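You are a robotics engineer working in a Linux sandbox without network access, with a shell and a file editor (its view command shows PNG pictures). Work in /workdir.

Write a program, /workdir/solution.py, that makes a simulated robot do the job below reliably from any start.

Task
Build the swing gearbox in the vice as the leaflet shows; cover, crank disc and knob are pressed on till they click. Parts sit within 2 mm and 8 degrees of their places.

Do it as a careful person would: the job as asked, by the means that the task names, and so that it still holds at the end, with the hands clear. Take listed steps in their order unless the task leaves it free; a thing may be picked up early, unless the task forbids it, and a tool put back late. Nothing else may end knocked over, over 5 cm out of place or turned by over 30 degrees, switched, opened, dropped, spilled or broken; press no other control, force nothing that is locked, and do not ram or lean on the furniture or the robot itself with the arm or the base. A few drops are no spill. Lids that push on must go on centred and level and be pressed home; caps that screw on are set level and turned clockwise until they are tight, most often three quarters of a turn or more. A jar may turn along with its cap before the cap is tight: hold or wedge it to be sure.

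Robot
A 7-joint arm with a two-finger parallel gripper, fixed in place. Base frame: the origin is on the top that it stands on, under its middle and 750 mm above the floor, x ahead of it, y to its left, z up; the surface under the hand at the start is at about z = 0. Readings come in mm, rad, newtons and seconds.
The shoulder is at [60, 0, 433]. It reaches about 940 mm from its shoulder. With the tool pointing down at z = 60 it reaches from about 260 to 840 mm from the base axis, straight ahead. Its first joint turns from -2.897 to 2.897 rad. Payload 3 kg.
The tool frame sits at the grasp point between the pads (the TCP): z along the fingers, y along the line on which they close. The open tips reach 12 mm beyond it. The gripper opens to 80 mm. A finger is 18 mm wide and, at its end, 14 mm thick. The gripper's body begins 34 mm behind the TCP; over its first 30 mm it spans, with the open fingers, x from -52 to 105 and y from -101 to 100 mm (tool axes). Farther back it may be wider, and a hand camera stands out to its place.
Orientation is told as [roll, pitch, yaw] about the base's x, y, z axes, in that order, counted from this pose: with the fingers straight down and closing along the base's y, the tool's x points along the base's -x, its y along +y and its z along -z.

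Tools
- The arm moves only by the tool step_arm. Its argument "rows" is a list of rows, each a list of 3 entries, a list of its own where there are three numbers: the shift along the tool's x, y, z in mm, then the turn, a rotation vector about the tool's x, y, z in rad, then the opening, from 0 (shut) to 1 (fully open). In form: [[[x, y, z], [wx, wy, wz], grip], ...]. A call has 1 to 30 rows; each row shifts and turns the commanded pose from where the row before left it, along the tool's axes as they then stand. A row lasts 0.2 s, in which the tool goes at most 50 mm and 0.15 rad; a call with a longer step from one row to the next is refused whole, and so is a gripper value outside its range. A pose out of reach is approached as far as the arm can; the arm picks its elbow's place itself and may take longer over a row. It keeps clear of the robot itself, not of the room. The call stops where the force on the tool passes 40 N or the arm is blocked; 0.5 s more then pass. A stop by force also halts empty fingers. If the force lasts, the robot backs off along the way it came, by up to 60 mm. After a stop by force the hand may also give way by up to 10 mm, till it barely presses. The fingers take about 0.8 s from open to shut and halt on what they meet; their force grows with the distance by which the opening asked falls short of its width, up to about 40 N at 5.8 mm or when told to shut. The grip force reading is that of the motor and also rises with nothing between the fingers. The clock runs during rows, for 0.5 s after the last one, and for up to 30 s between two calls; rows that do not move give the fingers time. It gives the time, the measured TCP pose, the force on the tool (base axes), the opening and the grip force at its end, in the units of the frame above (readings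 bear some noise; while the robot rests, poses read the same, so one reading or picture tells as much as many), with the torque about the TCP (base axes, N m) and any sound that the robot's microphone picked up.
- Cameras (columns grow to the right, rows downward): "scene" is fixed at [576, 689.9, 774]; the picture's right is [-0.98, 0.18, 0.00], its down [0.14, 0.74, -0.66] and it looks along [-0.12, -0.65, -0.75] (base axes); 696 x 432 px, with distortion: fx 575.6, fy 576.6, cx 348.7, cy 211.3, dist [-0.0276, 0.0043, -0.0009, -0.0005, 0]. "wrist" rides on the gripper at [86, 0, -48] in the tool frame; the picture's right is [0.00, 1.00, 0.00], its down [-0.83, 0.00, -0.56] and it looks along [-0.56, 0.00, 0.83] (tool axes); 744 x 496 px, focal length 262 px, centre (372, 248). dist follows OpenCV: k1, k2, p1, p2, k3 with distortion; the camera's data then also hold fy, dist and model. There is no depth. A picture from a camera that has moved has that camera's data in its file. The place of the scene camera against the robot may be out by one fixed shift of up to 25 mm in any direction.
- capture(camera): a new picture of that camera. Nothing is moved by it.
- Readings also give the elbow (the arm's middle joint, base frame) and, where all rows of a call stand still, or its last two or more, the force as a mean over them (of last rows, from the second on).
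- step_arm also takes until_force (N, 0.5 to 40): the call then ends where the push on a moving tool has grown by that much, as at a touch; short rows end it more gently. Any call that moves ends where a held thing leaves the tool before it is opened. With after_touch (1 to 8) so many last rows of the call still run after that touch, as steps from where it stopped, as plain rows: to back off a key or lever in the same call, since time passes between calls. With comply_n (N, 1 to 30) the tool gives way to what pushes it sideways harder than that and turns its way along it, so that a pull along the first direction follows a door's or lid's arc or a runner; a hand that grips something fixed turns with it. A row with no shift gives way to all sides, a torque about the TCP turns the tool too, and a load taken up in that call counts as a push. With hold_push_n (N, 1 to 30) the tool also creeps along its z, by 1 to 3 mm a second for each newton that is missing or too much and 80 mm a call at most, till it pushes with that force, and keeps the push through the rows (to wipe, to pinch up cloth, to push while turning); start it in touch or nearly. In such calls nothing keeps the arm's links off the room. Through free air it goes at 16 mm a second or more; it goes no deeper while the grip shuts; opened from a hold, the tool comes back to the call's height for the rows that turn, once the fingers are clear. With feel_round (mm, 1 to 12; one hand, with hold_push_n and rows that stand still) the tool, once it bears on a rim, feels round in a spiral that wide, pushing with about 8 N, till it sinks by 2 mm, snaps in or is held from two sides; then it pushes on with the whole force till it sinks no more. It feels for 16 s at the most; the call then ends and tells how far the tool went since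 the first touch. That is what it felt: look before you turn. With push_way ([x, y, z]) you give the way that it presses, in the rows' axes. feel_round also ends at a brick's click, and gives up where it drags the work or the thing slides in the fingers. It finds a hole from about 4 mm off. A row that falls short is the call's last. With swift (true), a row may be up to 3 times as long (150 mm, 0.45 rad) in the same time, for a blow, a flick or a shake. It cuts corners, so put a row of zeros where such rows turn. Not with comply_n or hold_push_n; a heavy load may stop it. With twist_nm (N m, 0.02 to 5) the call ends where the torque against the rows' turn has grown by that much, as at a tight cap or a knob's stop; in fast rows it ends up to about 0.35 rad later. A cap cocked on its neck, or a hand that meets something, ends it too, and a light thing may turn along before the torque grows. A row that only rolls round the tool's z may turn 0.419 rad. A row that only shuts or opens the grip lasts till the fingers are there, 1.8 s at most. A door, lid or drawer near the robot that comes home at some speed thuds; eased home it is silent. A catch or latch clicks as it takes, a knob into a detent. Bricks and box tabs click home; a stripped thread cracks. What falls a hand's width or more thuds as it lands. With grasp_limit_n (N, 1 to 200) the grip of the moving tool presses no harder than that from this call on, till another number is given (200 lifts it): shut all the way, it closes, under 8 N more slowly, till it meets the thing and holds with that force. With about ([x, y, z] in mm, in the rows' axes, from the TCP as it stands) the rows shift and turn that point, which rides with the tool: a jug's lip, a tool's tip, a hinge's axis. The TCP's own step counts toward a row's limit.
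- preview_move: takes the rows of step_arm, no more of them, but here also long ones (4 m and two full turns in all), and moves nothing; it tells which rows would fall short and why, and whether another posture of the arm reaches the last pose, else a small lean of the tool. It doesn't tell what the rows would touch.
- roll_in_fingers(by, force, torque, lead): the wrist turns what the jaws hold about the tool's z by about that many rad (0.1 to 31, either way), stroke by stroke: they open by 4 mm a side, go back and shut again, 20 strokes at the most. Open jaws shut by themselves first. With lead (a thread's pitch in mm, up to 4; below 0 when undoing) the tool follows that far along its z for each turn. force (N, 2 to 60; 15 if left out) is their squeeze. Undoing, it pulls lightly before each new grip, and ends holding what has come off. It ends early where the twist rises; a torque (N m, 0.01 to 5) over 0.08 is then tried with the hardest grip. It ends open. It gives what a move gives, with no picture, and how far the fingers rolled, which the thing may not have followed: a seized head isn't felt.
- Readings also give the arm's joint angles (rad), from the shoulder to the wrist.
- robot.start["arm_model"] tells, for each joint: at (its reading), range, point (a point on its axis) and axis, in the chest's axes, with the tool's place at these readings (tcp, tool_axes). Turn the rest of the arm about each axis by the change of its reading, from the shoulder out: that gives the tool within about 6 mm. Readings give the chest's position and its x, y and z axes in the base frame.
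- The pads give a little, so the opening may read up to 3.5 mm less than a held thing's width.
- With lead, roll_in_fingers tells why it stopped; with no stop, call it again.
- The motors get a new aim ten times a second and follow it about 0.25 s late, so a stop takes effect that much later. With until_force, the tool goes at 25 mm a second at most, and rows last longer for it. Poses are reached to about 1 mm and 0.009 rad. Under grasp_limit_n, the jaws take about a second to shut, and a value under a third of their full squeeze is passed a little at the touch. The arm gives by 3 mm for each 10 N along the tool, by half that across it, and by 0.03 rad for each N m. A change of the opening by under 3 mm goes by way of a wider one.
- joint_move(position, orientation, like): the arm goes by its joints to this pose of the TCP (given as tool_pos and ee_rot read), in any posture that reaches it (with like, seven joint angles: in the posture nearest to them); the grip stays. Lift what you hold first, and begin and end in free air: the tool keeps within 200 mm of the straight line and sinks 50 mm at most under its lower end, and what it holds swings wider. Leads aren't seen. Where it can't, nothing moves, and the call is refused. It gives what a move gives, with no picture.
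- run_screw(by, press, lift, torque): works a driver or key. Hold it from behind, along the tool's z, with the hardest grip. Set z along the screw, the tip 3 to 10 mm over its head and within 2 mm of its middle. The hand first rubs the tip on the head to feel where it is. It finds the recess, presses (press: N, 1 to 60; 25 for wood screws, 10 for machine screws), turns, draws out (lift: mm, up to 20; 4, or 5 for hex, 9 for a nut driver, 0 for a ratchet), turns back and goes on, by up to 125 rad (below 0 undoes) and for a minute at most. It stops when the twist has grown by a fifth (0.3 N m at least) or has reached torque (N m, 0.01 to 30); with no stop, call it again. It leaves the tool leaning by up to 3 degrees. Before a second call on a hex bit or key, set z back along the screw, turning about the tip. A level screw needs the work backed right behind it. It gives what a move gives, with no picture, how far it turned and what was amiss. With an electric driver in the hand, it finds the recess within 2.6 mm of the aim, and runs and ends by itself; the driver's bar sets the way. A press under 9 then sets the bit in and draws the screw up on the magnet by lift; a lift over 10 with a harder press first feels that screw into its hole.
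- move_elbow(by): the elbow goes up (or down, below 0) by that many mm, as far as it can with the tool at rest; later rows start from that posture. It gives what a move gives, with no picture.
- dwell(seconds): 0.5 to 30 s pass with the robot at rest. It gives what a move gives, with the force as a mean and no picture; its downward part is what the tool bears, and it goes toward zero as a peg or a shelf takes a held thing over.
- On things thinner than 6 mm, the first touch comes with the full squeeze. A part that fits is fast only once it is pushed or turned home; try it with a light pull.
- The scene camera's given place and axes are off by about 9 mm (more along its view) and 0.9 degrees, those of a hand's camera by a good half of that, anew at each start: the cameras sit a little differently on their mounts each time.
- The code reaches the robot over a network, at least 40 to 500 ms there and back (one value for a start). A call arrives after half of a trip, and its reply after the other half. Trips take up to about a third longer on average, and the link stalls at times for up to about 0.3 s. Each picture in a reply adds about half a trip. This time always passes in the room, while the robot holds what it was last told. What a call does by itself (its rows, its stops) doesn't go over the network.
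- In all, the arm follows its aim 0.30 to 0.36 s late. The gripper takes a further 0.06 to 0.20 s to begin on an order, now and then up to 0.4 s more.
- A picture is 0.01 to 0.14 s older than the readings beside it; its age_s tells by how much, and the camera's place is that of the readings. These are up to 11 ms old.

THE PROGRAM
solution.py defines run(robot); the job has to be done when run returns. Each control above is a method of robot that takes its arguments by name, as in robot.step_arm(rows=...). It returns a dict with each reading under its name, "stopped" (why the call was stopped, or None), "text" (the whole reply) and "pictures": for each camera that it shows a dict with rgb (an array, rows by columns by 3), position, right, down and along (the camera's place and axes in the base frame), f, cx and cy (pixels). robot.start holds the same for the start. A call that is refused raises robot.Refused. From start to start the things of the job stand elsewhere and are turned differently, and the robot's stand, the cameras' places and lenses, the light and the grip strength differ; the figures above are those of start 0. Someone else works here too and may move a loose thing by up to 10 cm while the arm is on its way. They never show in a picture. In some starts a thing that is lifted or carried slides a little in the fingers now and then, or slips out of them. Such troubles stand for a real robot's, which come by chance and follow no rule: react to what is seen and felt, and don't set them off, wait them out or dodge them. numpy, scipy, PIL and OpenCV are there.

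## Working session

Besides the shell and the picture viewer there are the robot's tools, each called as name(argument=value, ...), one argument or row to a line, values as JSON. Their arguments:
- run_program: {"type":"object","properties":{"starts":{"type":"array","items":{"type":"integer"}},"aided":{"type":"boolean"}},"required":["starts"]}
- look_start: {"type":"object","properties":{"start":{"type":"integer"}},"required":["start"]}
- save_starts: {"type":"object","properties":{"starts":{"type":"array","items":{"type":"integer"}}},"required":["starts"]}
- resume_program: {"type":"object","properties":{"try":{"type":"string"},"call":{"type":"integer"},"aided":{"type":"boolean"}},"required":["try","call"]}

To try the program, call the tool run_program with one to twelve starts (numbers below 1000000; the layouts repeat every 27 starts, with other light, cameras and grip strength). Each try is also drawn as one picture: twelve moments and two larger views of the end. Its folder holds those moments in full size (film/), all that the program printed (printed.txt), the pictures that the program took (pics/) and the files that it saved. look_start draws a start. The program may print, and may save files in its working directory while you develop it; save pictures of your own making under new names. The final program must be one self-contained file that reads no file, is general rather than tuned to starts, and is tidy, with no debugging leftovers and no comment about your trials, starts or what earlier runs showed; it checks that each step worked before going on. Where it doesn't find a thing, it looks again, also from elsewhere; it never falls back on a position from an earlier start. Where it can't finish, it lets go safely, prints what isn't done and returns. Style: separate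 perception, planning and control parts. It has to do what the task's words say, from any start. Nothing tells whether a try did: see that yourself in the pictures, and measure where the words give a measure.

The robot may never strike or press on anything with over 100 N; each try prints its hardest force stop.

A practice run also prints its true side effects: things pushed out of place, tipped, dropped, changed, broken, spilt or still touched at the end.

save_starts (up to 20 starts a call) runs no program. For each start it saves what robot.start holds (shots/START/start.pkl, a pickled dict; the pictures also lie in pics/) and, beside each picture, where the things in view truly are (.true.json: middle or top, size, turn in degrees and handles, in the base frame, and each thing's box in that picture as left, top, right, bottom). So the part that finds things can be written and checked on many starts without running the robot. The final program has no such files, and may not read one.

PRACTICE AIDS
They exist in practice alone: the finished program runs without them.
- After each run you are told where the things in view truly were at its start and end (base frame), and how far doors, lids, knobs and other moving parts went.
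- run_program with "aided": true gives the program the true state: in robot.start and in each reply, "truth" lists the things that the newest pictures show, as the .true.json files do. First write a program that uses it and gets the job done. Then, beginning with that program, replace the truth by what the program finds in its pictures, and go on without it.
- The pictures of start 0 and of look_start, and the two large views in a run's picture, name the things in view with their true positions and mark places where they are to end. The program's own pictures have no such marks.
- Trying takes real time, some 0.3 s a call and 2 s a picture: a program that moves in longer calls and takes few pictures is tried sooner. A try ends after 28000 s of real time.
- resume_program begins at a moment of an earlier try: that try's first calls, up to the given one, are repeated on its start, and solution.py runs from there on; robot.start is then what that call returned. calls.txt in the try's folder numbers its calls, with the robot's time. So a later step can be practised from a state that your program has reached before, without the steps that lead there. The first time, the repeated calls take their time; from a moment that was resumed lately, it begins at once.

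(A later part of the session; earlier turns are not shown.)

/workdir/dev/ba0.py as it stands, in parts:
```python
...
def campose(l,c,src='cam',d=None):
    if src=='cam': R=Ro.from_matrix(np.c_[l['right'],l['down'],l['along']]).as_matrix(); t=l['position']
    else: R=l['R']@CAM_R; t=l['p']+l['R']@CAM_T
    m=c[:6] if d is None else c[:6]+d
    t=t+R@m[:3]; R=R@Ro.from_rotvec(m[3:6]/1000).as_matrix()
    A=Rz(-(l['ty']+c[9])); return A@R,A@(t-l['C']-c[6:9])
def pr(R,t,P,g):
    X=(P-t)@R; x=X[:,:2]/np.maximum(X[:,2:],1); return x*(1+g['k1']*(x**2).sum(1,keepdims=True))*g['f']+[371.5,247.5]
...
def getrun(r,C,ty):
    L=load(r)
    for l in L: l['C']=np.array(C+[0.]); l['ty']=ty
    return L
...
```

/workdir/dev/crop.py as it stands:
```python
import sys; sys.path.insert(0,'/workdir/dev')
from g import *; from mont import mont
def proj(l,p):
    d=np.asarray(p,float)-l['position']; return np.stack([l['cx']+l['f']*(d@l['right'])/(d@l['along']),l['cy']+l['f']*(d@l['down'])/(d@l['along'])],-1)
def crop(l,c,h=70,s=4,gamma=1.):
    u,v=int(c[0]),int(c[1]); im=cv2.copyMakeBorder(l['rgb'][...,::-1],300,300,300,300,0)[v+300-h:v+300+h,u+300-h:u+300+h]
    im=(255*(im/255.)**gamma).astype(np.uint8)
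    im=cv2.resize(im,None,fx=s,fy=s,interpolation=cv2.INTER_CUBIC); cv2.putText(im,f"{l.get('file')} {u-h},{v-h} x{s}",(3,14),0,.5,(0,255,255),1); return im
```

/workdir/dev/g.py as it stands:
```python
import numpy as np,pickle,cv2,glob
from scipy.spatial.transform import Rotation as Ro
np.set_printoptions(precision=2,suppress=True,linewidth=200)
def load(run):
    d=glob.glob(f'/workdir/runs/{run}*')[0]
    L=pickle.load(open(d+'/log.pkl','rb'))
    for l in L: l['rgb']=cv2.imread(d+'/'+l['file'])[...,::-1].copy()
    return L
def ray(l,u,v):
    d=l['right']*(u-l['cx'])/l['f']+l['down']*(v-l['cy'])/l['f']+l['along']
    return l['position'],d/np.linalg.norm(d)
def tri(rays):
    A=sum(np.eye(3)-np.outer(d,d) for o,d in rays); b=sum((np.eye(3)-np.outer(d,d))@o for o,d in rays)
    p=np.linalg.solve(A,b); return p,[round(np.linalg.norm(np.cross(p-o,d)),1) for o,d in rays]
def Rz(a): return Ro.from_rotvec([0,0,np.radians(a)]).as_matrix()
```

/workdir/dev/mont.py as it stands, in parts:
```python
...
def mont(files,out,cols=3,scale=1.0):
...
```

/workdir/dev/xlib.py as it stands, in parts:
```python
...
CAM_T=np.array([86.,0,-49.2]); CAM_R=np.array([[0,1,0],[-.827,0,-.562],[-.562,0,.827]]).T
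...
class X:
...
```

run_program(
  starts=[0],
  aided=true,
)

```text
start 0: the program crashed; ended at 16 s after 7 calls; force stops 0; side effects: none; picture: runs/015_start0/film.png
truly, at the start (base frame, mm): thrust washer middle [583.0, 286.0, 20.0], turned -135.0 degrees; crank gear middle [351.0, 190.0, 21.0], turned -141.0 degrees; clutch shaft middle [626.0, 244.0, 42.0], turned -135.0 degrees; worm wheel middle [679.0, 276.0, 20.0], turned -135.0 degrees; clutch spring middle [665.0, 205.0, 20.0], turned -135.0 degrees; gearbox cover middle [467.0, 35.0, 21.0], turned -135.0 degrees; crank disc middle [631.0, 165.0, 16.0], turned -175.0 degrees; pull knob middle [521.0, 326.0, 11.0], turned -154.0 degrees; gearbox housing middle [535.0, 160.0, 35.0], turned -135.0 degrees; gearbox tray middle [541.0, 166.0, 11.0], turned -135.0 degrees
truly, at the end (base frame, mm): thrust washer middle [583.0, 286.0, 20.0], turned -135.0 degrees; crank gear middle [351.0, 190.0, 21.0], turned -141.0 degrees; clutch shaft middle [626.0, 244.0, 42.0], turned -135.0 degrees; worm wheel middle [679.0, 276.0, 20.0], turned -135.0 degrees; clutch spring middle [665.0, 205.0, 20.0], turned -135.0 degrees; gearbox cover middle [467.0, 35.0, 21.0], turned -135.0 degrees; crank disc middle [631.0, 165.0, 16.0], turned -175.0 degrees; pull knob middle [521.0, 326.0, 11.0], turned -154.0 degrees; gearbox housing middle [535.0, 160.0, 35.0], turned -135.0 degrees
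xz t 6.2 p [536.6 478.1 404.9] err [-0.07 -0.06  0.27] rerr [ 4.25 -0.8  -1.88] F [0.2, -0.2, 0.4] T [0.03, 0.0, -0.01] w 80.1 0.0 stop None []
xz t 9.7 p [527.3 429.1 210.2] err [-0.19  0.36  0.44] rerr [ 0.32 -0.07 -1.88] F [-0.1, -0.8, -0.2] T [0.0, 0.02, 0.01] w 80.1 0.1 stop None []
obl t 15.9 p [526.1 418.4 376.9] err [ 0.46 -0.43 -0.25] rerr [ 0.    0.   -2.87] F [0.5, 0.8, -0.7] T [-0.03, 0.01, 0.0] w 20.3 0.1 stop None []
Traceback (most recent call last):
  File "solution.py", line 159, in run
    show(-a,d,420,80,'yz'); show(-a,d,250,20,'yz')
    ~~~~^^^^^^^^^^^^^^^^^^
  File "solution.py", line 154, in show
    jgo(x,p,R); x.say(tag); x.snap(tag,'scene')
    ~~~^^^^^^^
  File "solution.py", line 98, in jgo
    assert g>15 and m>0
           ^^^^^^^^^^^^
AssertionError
```

```bash
cd /workdir && cat > dev/hand0.py <<'E'
import sys; sys.path.insert(0,'/workdir/dev')
from crop import *
L=load('015_start0')
def sproj(l,P):
    R=np.c_[l['right'],l['down'],l['along']]; X=(P-l['position'])@R
    return cv2.projectPoints(X.reshape(-1,3),np.zeros(3),np.zeros(3),np.array([[l['f'],0,l['cx']],[0,l['fy'],l['cy']],[0,0,1]]),np.array(l['dist']))[0].reshape(*P.shape[:-1],2)
ims=[]
for l,s,ext in[(L[0],3,(-130,150,-270,40)),(L[1],2,(-200,200,-425,40))]:
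    xs=np.arange(ext[0],ext[1],1/s); zs=np.arange(ext[2],ext[3],1/s); X,Z=np.meshgrid(xs,zs)
    P=l['p']+np.stack([X,0*X,Z],-1)@l['R'].T
    im=cv2.remap((255*(l['rgb'][...,::-1]/255.)**.7).astype(np.uint8),sproj(l,P).astype(np.float32),None,cv2.INTER_CUBIC)
    for x in range(-200,200,20):
        for z in range(-420,40,20): cv2.circle(im,(int((x-ext[0])*s),int((z-ext[2])*s)),3 if x%100==0 and z%100==0 else 1,(0,0,255),-1)
    ims.append(im)
mont(ims,'v/a.png',2)
E
python dev/hand0.py
```

```text
(no output)
```

View /workdir/v/a.png

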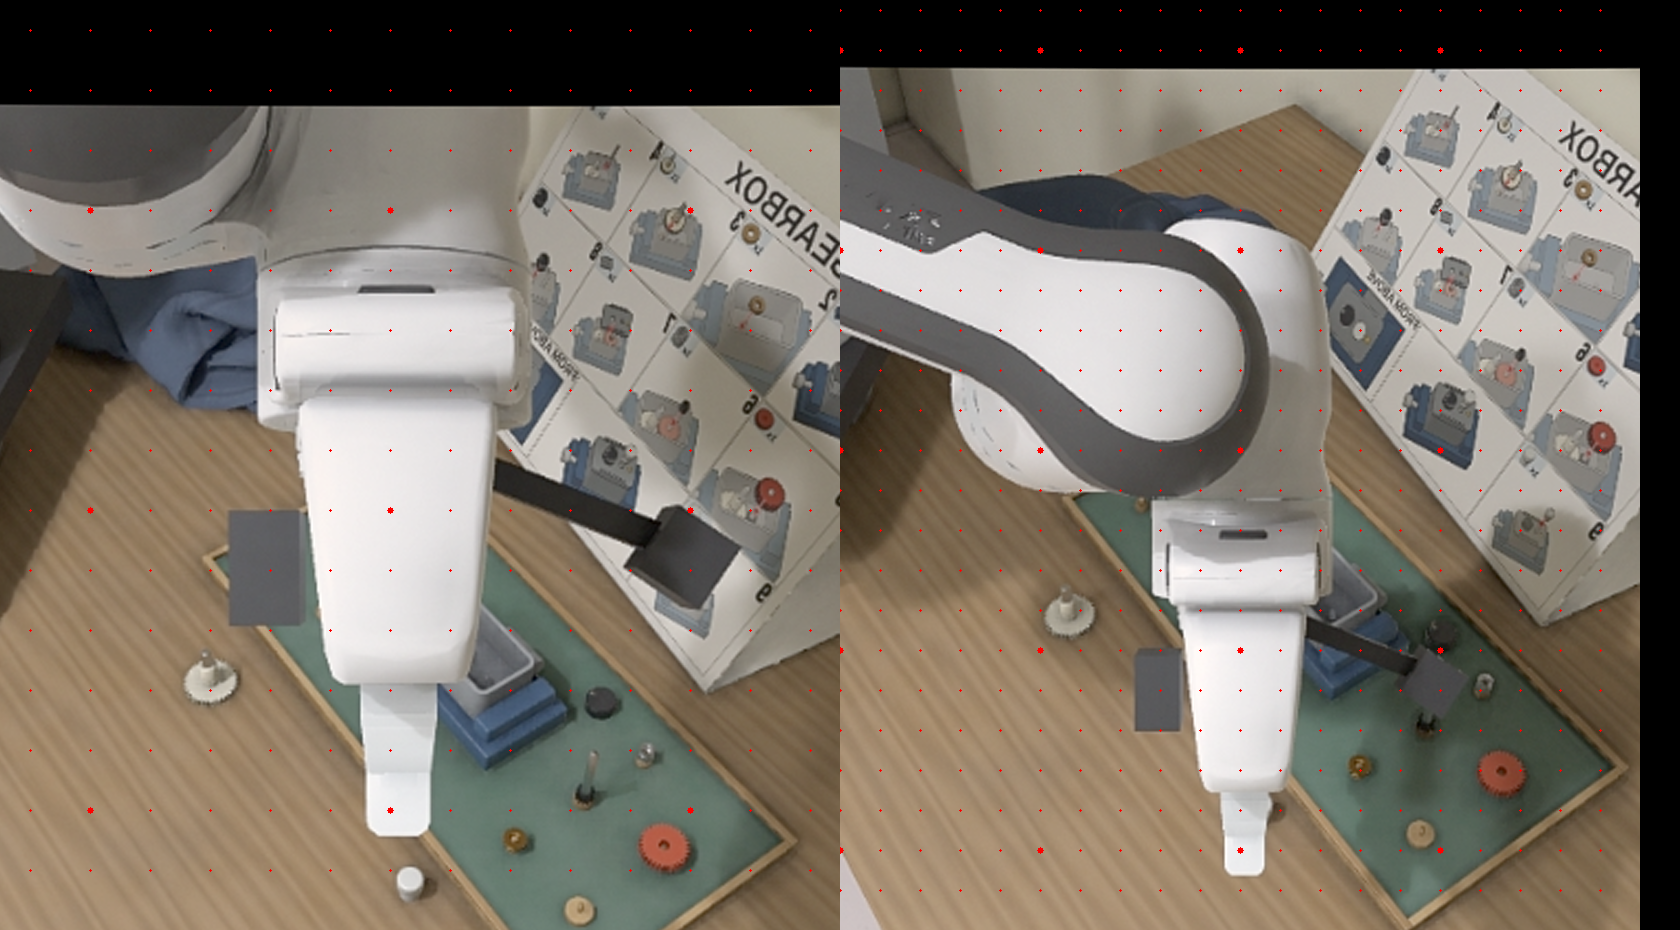

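```bash
cd /workdir && python - <<'E'
import sys; sys.path.insert(0,'dev')
from ba0 import *
C,G=pickle.load(open('dev/ba1.pkl','rb')); print(C,{k:round(float(v),2) for k,v in G.items()})
runs=[getrun('007_start11',[540.94,166.17],-135),getrun('007_start25',[540.94,166.17],-135),getrun('007_start12',[450,265],0)]
for r,L in enumerate(runs):
    for j,l in enumerate(L):
        R,t=campose(l,C[r]); print(r,j,l['tag'],t,R[:,2],l['w'])
a=cv2.imread('runs/015_start0/x002_obl.png'); 
mont([a,runs[2][0]['rgb'][...,::-1],runs[2][12]['rgb'][...,::-1],runs[2][13]['rgb'][...,::-1]],'v/a.png',2,1.2)
E
```

```text
[array([ -1.44,  -2.27,  -2.39, -13.83,  -5.36,   2.44,  -0.02,   0.45,  -0.01,  -0.11]), array([ 1.96, -1.31,  0.09,  3.02,  3.03,  1.8 , -0.17,  0.19, -0.31, -0.02]), array([ 3.61,  3.41,  1.45,  6.46, -0.03,  4.38, -0.07, -0.1 , -0.19,  0.01])] {'hx': 36.12, 'hy': 25.07, 'hix': 32.93, 'hiy': 22.0, 'hz': 61.69, 'hcx': 0.0, 'hcy': 0.0, 'cx': 36.04, 'cy': 25.23, 'cz': 21.0, 'h1': -13.0, 'h2': 11.0, 'r1': 3.71, 'r2': 4.9, 'dx': -27.0, 'dr': 2.99, 'wr': 3.21, 'wz': 24.0, 'sr': 7.6, 'sz': 20.9, 'tx': 214.0, 'ty': 94.0, 'tz': 12.67, 'fz': 8.0, 'f': 262.1, 'k1': 0.0}
0 0 cal [ 79.   -59.56 267.01] [-0.3   0.16 -0.94] 80.0
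0 1 cal [  -9.88 -105.02  235.12] [ 0.08  0.56 -0.82] 80.0
0 2 cal [ 64.18  39.4  235.01] [-0.43 -0.38 -0.82] 80.0
0 3 cal [-109.14   35.41  187.86] [ 0.08 -0.41 -0.91] 80.0
0 4 cal [134.32 -15.17 166.91] [-0.51  0.27 -0.82] 80.0
0 5 disc [  67.07 -129.05   70.83] [-0.57  0.01 -0.82] 80.0
0 6 disc [ -12.26 -131.59   69.7 ] [ 0.58 -0.   -0.82] 80.0
0 7 disc [  35.6  -128.46   70.  ] [-0.57  0.   -0.82] 80.0
1 0 cal [ 75.92 -62.11 265.09] [-0.29  0.15 -0.94] 80.3
1 1 cal [ -13.57 -102.73  234.6 ] [ 0.07  0.55 -0.83] 80.3
1 2 cal [ 64.46  35.79 233.51] [-0.41 -0.38 -0.83] 80.3
1 3 cal [-105.36   34.81  186.1 ] [ 0.09 -0.4  -0.91] 80.3
1 4 cal [131.12 -18.66 165.39] [-0.5   0.26 -0.83] 80.3
1 5 gear [-167.68 -147.96   76.3 ] [-0.56 -0.01 -0.83] 80.3
1 6 gear [-187.31 -111.58   76.3 ] [-0.28 -0.48 -0.83] 80.3
1 7 gear [-231.62 -107.08   77.9 ] [ 0.28 -0.48 -0.83] 80.3
1 8 gear [-186.08 -193.35   87.4 ] [-0.28  0.48 -0.83] 80.3
1 9 knob [-39.38 -58.91 104.81] [-0.56 -0.01 -0.83] 80.3
1 10 shaft [-71.01   2.39 105.6 ] [-0.56 -0.   -0.83] 80.3
1 11 spring [-72.71  57.97  84.82] [-0.56 -0.01 -0.83] 80.3
1 12 wheel [-137.61   19.35   74.  ] [-0.56 -0.   -0.83] 80.2
1 13 washer [-71.69 -55.87  80.2 ] [-0.56 -0.   -0.83] 80.3
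1 14 cover [143.23 -20.67 113.2 ] [-0.    0.56 -0.83] 80.3
1 15 cover [207.65  37.47 112.  ] [-0.56 -0.   -0.83] 80.3
2 0 cal [-72.38 -57.41 265.43] [ 0.28  0.16 -0.95] 80.2
2 1 cal [-59.53  33.8  234.51] [ 0.43 -0.36 -0.83] 80.2
2 2 cal [ 11.13 -98.59 235.21] [-0.1   0.55 -0.83] 80.2
2 3 cal [-73.53 -12.85 186.68] [-0.38  0.14 -0.91] 80.2
2 4 cal [ 71.68 -11.77 166.88] [ 0.48  0.28 -0.83] 80.2
2 5 disc [  88.47 -147.12   75.39] [ 0.56 -0.   -0.83] 80.2
2 6 disc [ 122.55 -119.46   64.83] [ 0.   -0.56 -0.83] 80.2
2 7 gear [   2.68 -119.65   78.91] [ 0.28 -0.48 -0.83] 80.2
2 8 gear [  22.95 -118.04   79.02] [ 0.   -0.56 -0.83] 80.2
2 9 gear [  20.64 -155.24   87.92] [ 0.   -0.56 -0.83] 80.2
2 10 cover [105.62  44.57  84.2 ] [ 0.56 -0.   -0.83] 80.2
2 11 shaft [-112.53    3.18  110.9 ] [-0.   -0.56 -0.83] 80.2
2 12 housing [  4.47   0.36 131.1 ] [-0.   -0.56 -0.83] 80.2
2 13 housing [  4.18  45.66 133.8 ] [-0.   -0.56 -0.83] 80.2
```

View /workdir/v/a.png

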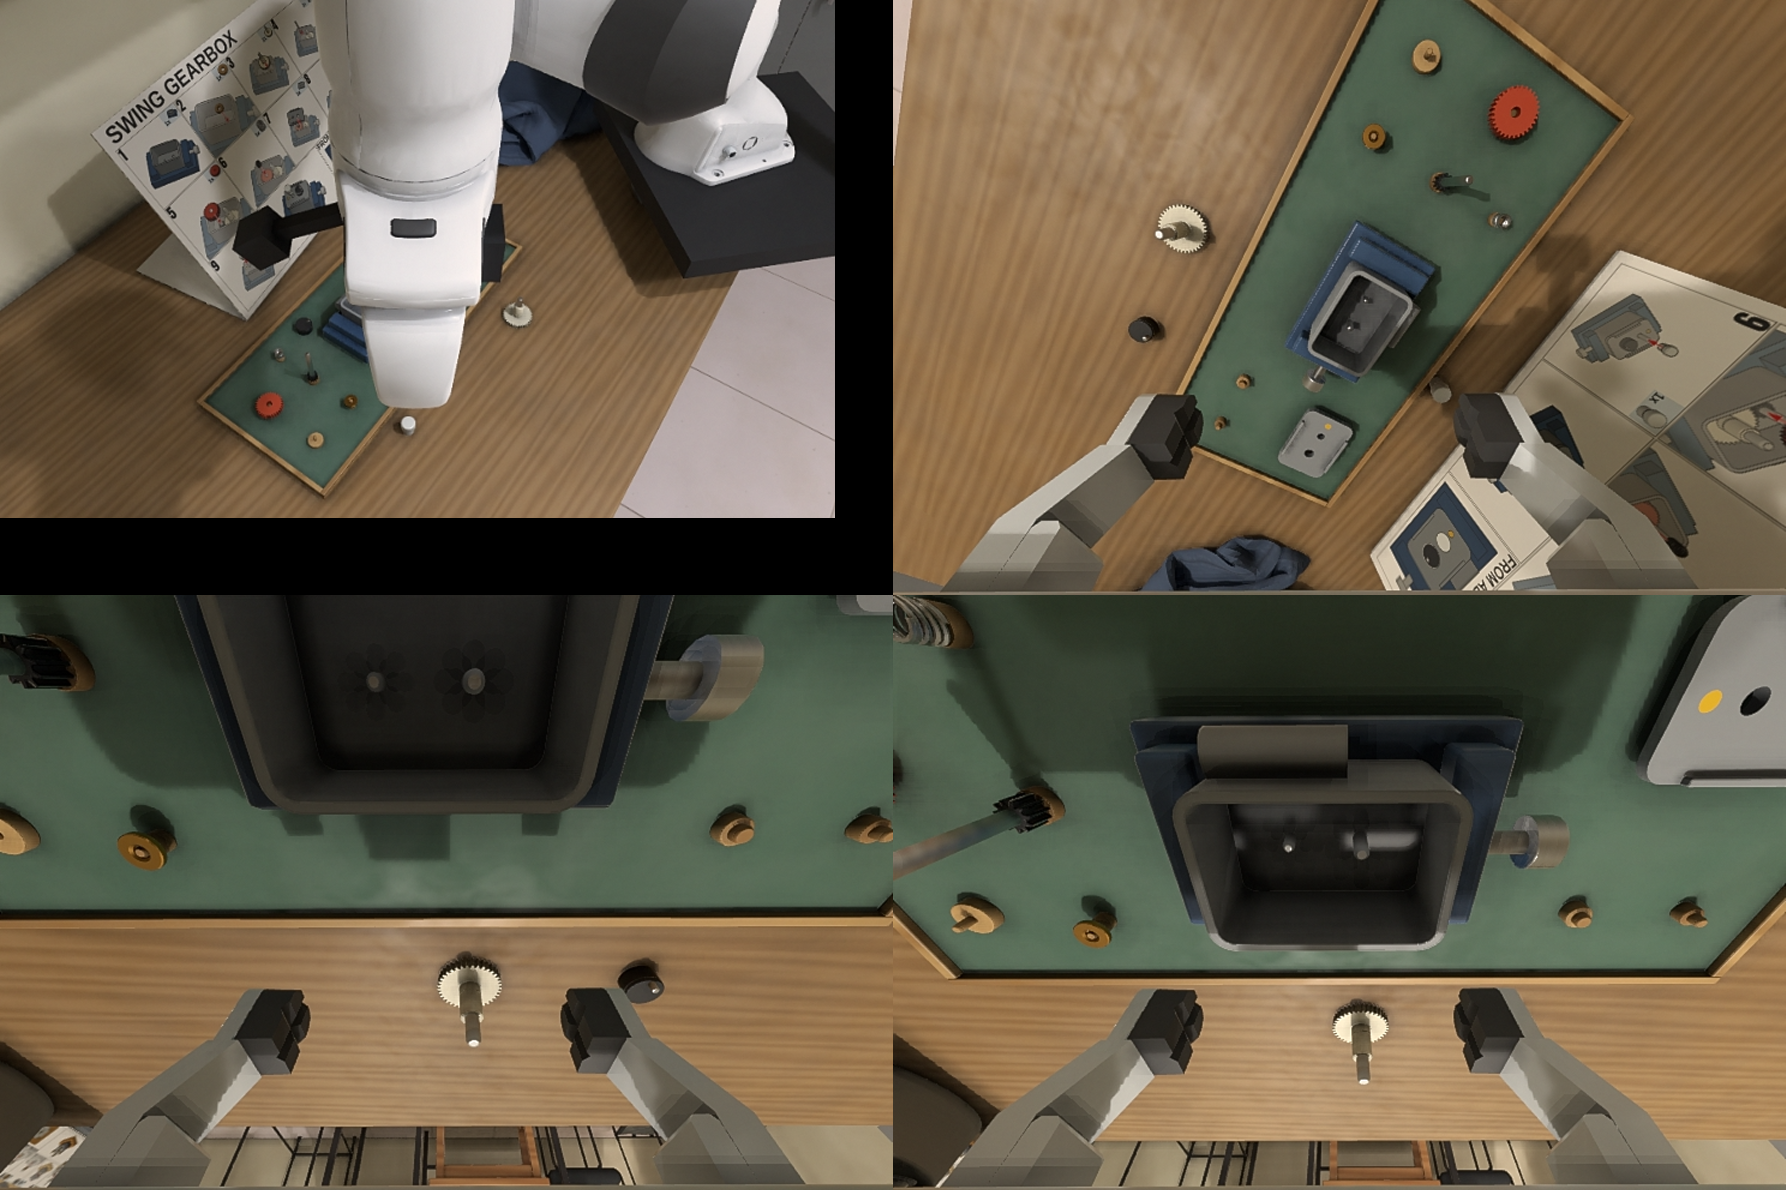

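```bash
mkdir -p /workdir/src && cd /workdir && cat > dev/ov.py <<'E'
import sys; sys.path.insert(0,'/workdir/dev')
from ba0 import *
C,G=pickle.load(open('/workdir/dev/ba1.pkl','rb'))
runs=[getrun('007_start11',[540.94,166.17],-135),getrun('007_start25',[540.94,166.17],-135),getrun('007_start12',[450,265],0)]
def box(x0,x1,y0,y1,z0,z1):
    r=lambda z:np.array([[x0,y0,z],[x1,y0,z],[x1,y1,z],[x0,y1,z],[x0,y0,z]],float)
    return [r(z0),r(z1)]+[np.array([r(z0)[i],r(z1)[i]]) for i in range(4)]
a=np.linspace(0,2*np.pi,33)
def cyl(x,y,r,z0,z1): return [np.c_[x+r*np.cos(a),y+r*np.sin(a),z+0*a] for z in(z0,z1)]
def xcyl(y,z,r,x0,x1): return [np.c_[x+0*a,y+r*np.cos(a),z+r*np.sin(a)] for x in(x0,x1)]
def show(r,j,c,h,lines,size=560,gamma=.6):
    l=runs[r][j]; R,t=campose(l,C[r]); u=pr(R,t,np.array([c],float),G)[0]; h=int(h*262/((c-t)@R[:,2])); s=size/2/h
    im=crop(l,u,h,s,gamma); o=u.astype(int)-h
    for P in lines: cv2.polylines(im,[(((pr(R,t,P,G)-o+.5)*s-.5)*8).astype(np.int32)],False,(0,0,255),1,cv2.LINE_AA,3)
    return im
if __name__=='__main__':
    W=box(-60,60,-36,36,8,28)+box(36,50,-28,28,28,42)+box(-50,-36,-28,28,28,42)+xcyl(0,35,4,50,68)+xcyl(0,35,9,68,76)+xcyl(31,46,9,-33,7)
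    W+=cyl(-175,-55,9,8,14)+cyl(-175,-55,2,14,22)+cyl(115,-55,7,8,14)+cyl(115,-55,3,14,19)+cyl(175,-55,6,8,14)+cyl(175,-55,2.5,14,20)
    mont([show(0,1,[8,0,30],80,W),show(0,4,[8,0,30],70,W),show(2,13,[8,10,30],80,W),show(2,13,[145,-55,14],45,W),show(2,11,[-175,-55,14],25,W),show(1,15,[145,-55,14],45,W)],'v/a.png',3)
E
python dev/ov.py
```

```text
(no output)
```

View /workdir/v/a.png

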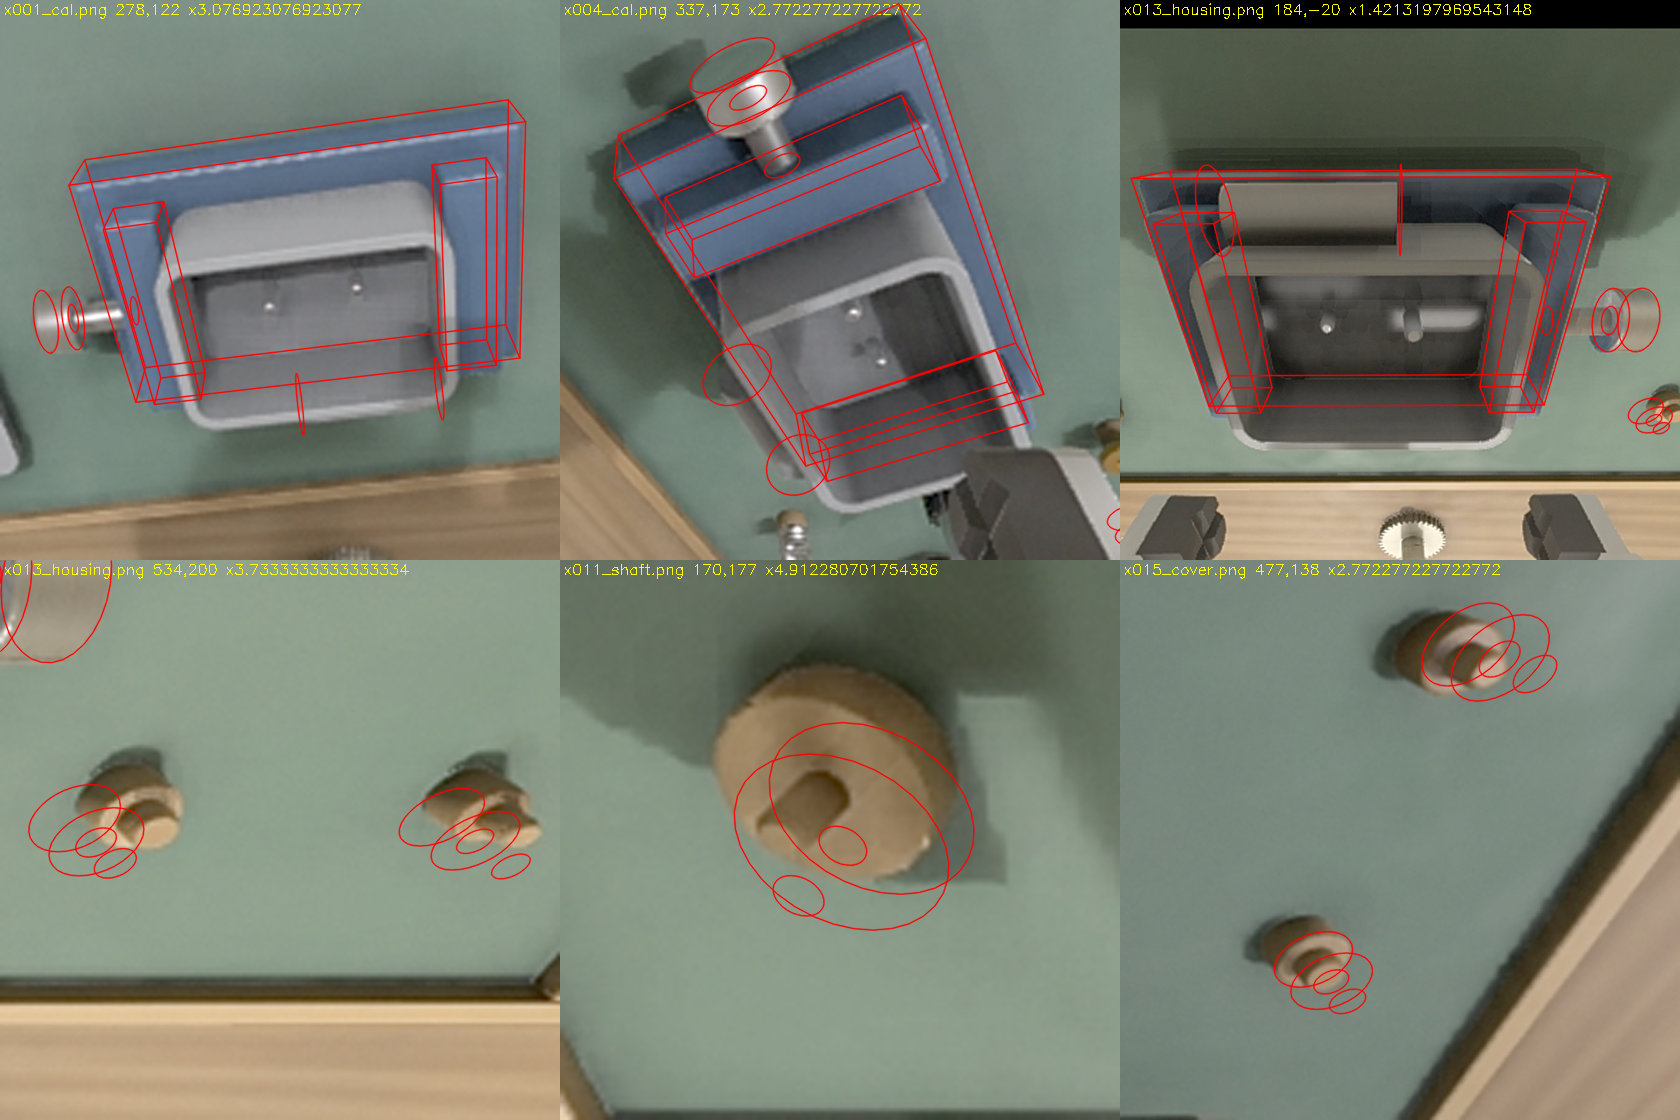

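```bash
cd /workdir && ls runs/014_start0/*.png runs/010_start0/*.png runs/009_start0/*.png | tr '\n' ' '; cat > dev/ov1.py <<'E'
from ov import *
g=(18.3,-153.2); W=cyl(*g,18,0,6)+cyl(*g,5.5,6,27)+cyl(*g,4,27,41)
d=(120,-151); W+=cyl(*d,11,0,12)
W+=cyl(-115,5,5,14,24)+cyl(-115,5,3,24,70)
k=(-42,-58); W+=cyl(*k,8.5,8,17)+cyl(*k,7,21,29)+cyl(*k,3.3,29,29)
ims=[show(2,7,[*g,20],30,W,420),show(2,5,[*d,8],18,W,420),show(2,6,[*d,8],18,[],420),show(1,10,[-115,5,45],36,W,420),show(1,9,[*k,20],16,W,420),show(1,5,[-211,-147,11],30,[],420),show(1,7,[-211,-147,11],30,[],420),show(0,6,[27,-130,6],18,[],420)]
for f in ['014_start0/x001_d','014_start0/x004_knob','014_start0/x005_d','014_start0/x007_w']:
    im=cv2.imread(f'runs/{f}.png'); im=im[300:400,322:422] if f[-1]!='w' else im[210:310,325:425]
    ims.append(cv2.resize((255*(im/255.)**.6).astype(np.uint8),(420,420),interpolation=cv2.INTER_CUBIC))
mont(ims,'v/a.png',4)
E
python dev/ov1.py
```

```text
runs/009_start0/film.png runs/009_start0/x000_washer.png runs/009_start0/x001_w.png runs/009_start0/x002_w.png runs/010_start0/film.png runs/010_start0/x000_a.png runs/010_start0/x001_crank gear.png runs/010_start0/x002_g.png runs/010_start0/x003_g.png runs/010_start0/x004_shaft.png runs/010_start0/x005_s.png runs/014_start0/film.png runs/014_start0/x000_disc.png runs/014_start0/x001_d.png runs/014_start0/x002_d.png runs/014_start0/x003_w.png runs/014_start0/x004_knob.png runs/014_start0/x005_d.png runs/014_start0/x006_d.png runs/014_start0/x007_w.png 
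```

View /workdir/v/a.png

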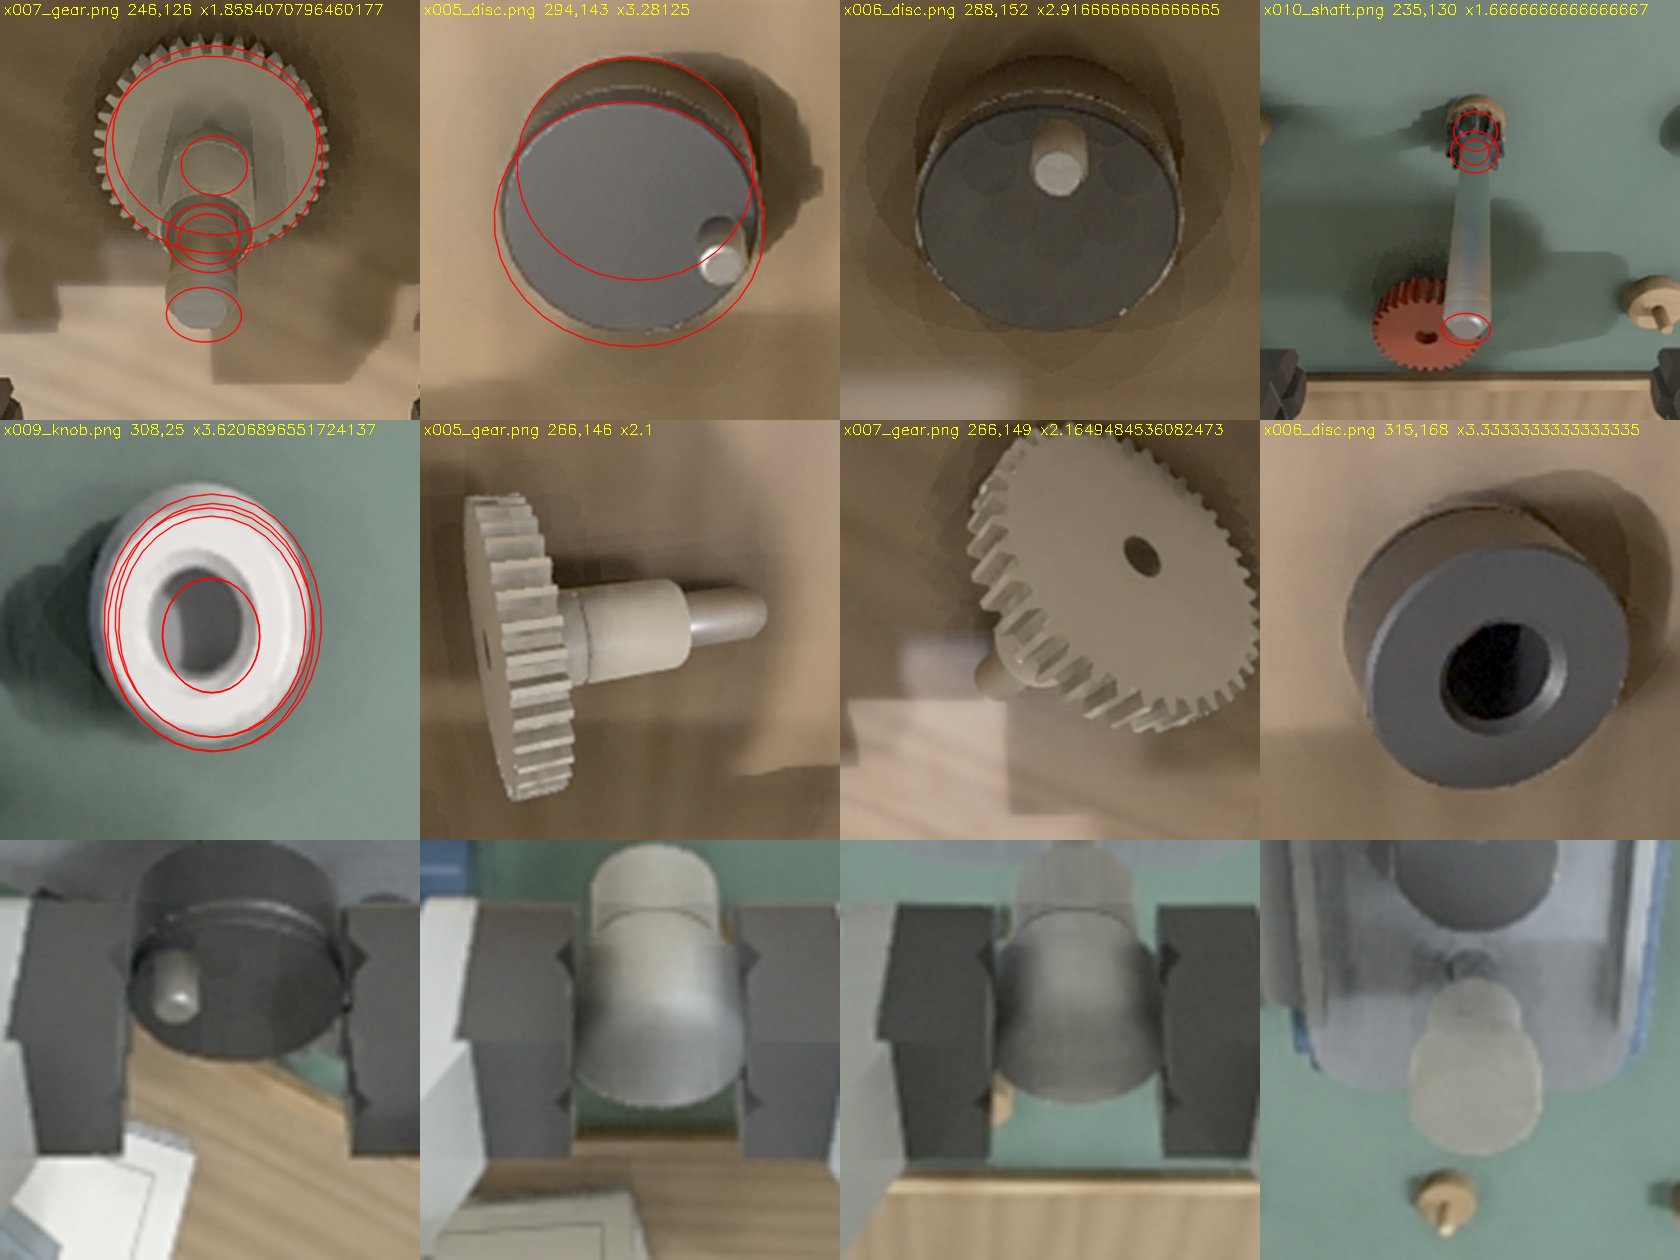

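```bash
cd /workdir && cat > dev/ov2.py <<'E'
from ov import *
def frus(a,b):
    r=lambda z,x0,x1,y0,y1:np.array([[x0,y0,z],[x1,y0,z],[x1,y1,z],[x0,y1,z],[x0,y0,z]],float)
    A,B=r(*a),r(*b); return [A,B]+[np.array([A[i],B[i]]) for i in range(4)]
F=[(12.3,-9,9,0,14.3),(-5.4,-9,9,0,14.8)]
F2=[(-5.4,-9,9,7,14.8),(-22,-10,10,14,24.5),(-37,-10.5,10.5,0,26.5)]
l=runs[2][13]; c=C[2]; R=CAM_R@Ro.from_rotvec(c[3:6]/1000).as_matrix(); t=CAM_T+CAM_R@c[:3]
im=cv2.resize((255*(l['rgb'][...,::-1]/255)**.7).astype(np.uint8),None,fx=2.4,fy=2.4,interpolation=cv2.INTER_CUBIC)
for P in frus(*F)+frus(*F2[:2])+frus(*F2[1:])+frus((-36,-18,18,-100,100),(-38,-18,18,-100,100)):
    for s in(1,-1):
        Q=(P+[0,40*(abs(P[:,1]).max()<90),0])*[1,s,1]
        cv2.polylines(im,[(((pr(R,t,Q,G)+.5)*2.4-.5)*8).astype(np.int32)],False,(0,0,255),1,cv2.LINE_AA,3)
im=im[700:]
ims=[]
for n in(0,12,16):
    s=pickle.load(open(f'/workdir/shots/{n}/start.pkl','rb')); l=s['pictures']['scene']
    X,Y=np.meshgrid(np.arange(-300,595,1.5),np.arange(450,-450,-1.5)); P=np.stack([X,Y,0*X+100],-1)
    R=np.c_[l['right'],l['down'],l['along']]; Xc=(P-l['position'])@R; x=Xc[...,:2]/Xc[...,2:]; r2=(x**2).sum(-1,keepdims=True)
    u=x*(1+l['dist'][0]*r2)*[l['f'],l['fy']]+[l['cx'],l['cy']]
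    o=cv2.remap((255*(l['rgb'][...,::-1]/255)**.6).astype(np.uint8),u.astype(np.float32),None,cv2.INTER_LINEAR)
    for x in range(-300,600,100):
        for y in range(-400,401,100): cv2.circle(o,(int((x+300)/1.5),int((450-y)/1.5)),4 if x==y==0 else 2,(0,0,255),-1)
    ims.append(o)
o=np.hstack(ims)
cv2.imwrite('/workdir/v/a.png',np.vstack([im[:,:1780],o[:,:1780]]))
print(s.keys(), s['arm_model'], {k:v for k,v in l.items() if k!='rgb'})
E
python dev/ov2.py
```

```text
dict_keys(['stopped', 'text', 'time_s', 'tool_pos', 'ee_rot', 'ft_force', 'ft_torque', 'grip_width', 'grip_force', 'joint angles', 'elbow', 'chest position', 'chest axes', 'pictures', 'arm_model']) {'at': [-0.1302, -0.49637, -0.00925, 2.79811, -0.00593, 0.83968, -0.13439], 'range': [[-2.86234, 2.86234], [-1.72788, 1.72788], [-2.86234, 2.86234], [0.10472, 3.03687], [-2.86234, 2.86234], [-0.57596, 3.12414], [-3.64774, 2.07694]], 'point': [[60.0, 0.0, 0.0], [60.0, 0.0, 0.0], [-89.2, 19.5, 277.9], [-17.4, 9.4, 317.2], [320.4, -36.8, 122.2], [320.4, -36.8, 122.2], [407.7, -48.6, 15.2]], 'axis': [[0.0, 0.0, 1.0], [0.1298, 0.9915, 0.0], [-0.4721, 0.0618, 0.8794], [0.1378, 0.9905, 0.0044], [0.7377, -0.0997, -0.6677], [0.1339, 0.991, 0.0], [0.0, 0.0, -1.0]], 'slides': [False, False, False, False, False, False, False], 'tcp': [407.7, -48.6, -84.8], 'tool_axes': [[-1.0, -0.0001, 0.0], [-0.0001, 1.0, 0.0], [0.0, 0.0, -1.0]]} {'position': array([ 485.8, -814.1,  633.1]), 'right': array([1.  , 0.03, 0.  ]), 'down': array([ 0.01, -0.57, -0.82]), 'along': array([-0.02,  0.82, -0.57]), 'f': 575.6, 'cx': 348.7, 'cy': 211.3, 'fy': 576.6, 'dist': array([-0.03,  0.  , -0.  , -0.  ,  0.  ]), 'model': 'radial', 'age_s': 0.092}
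```

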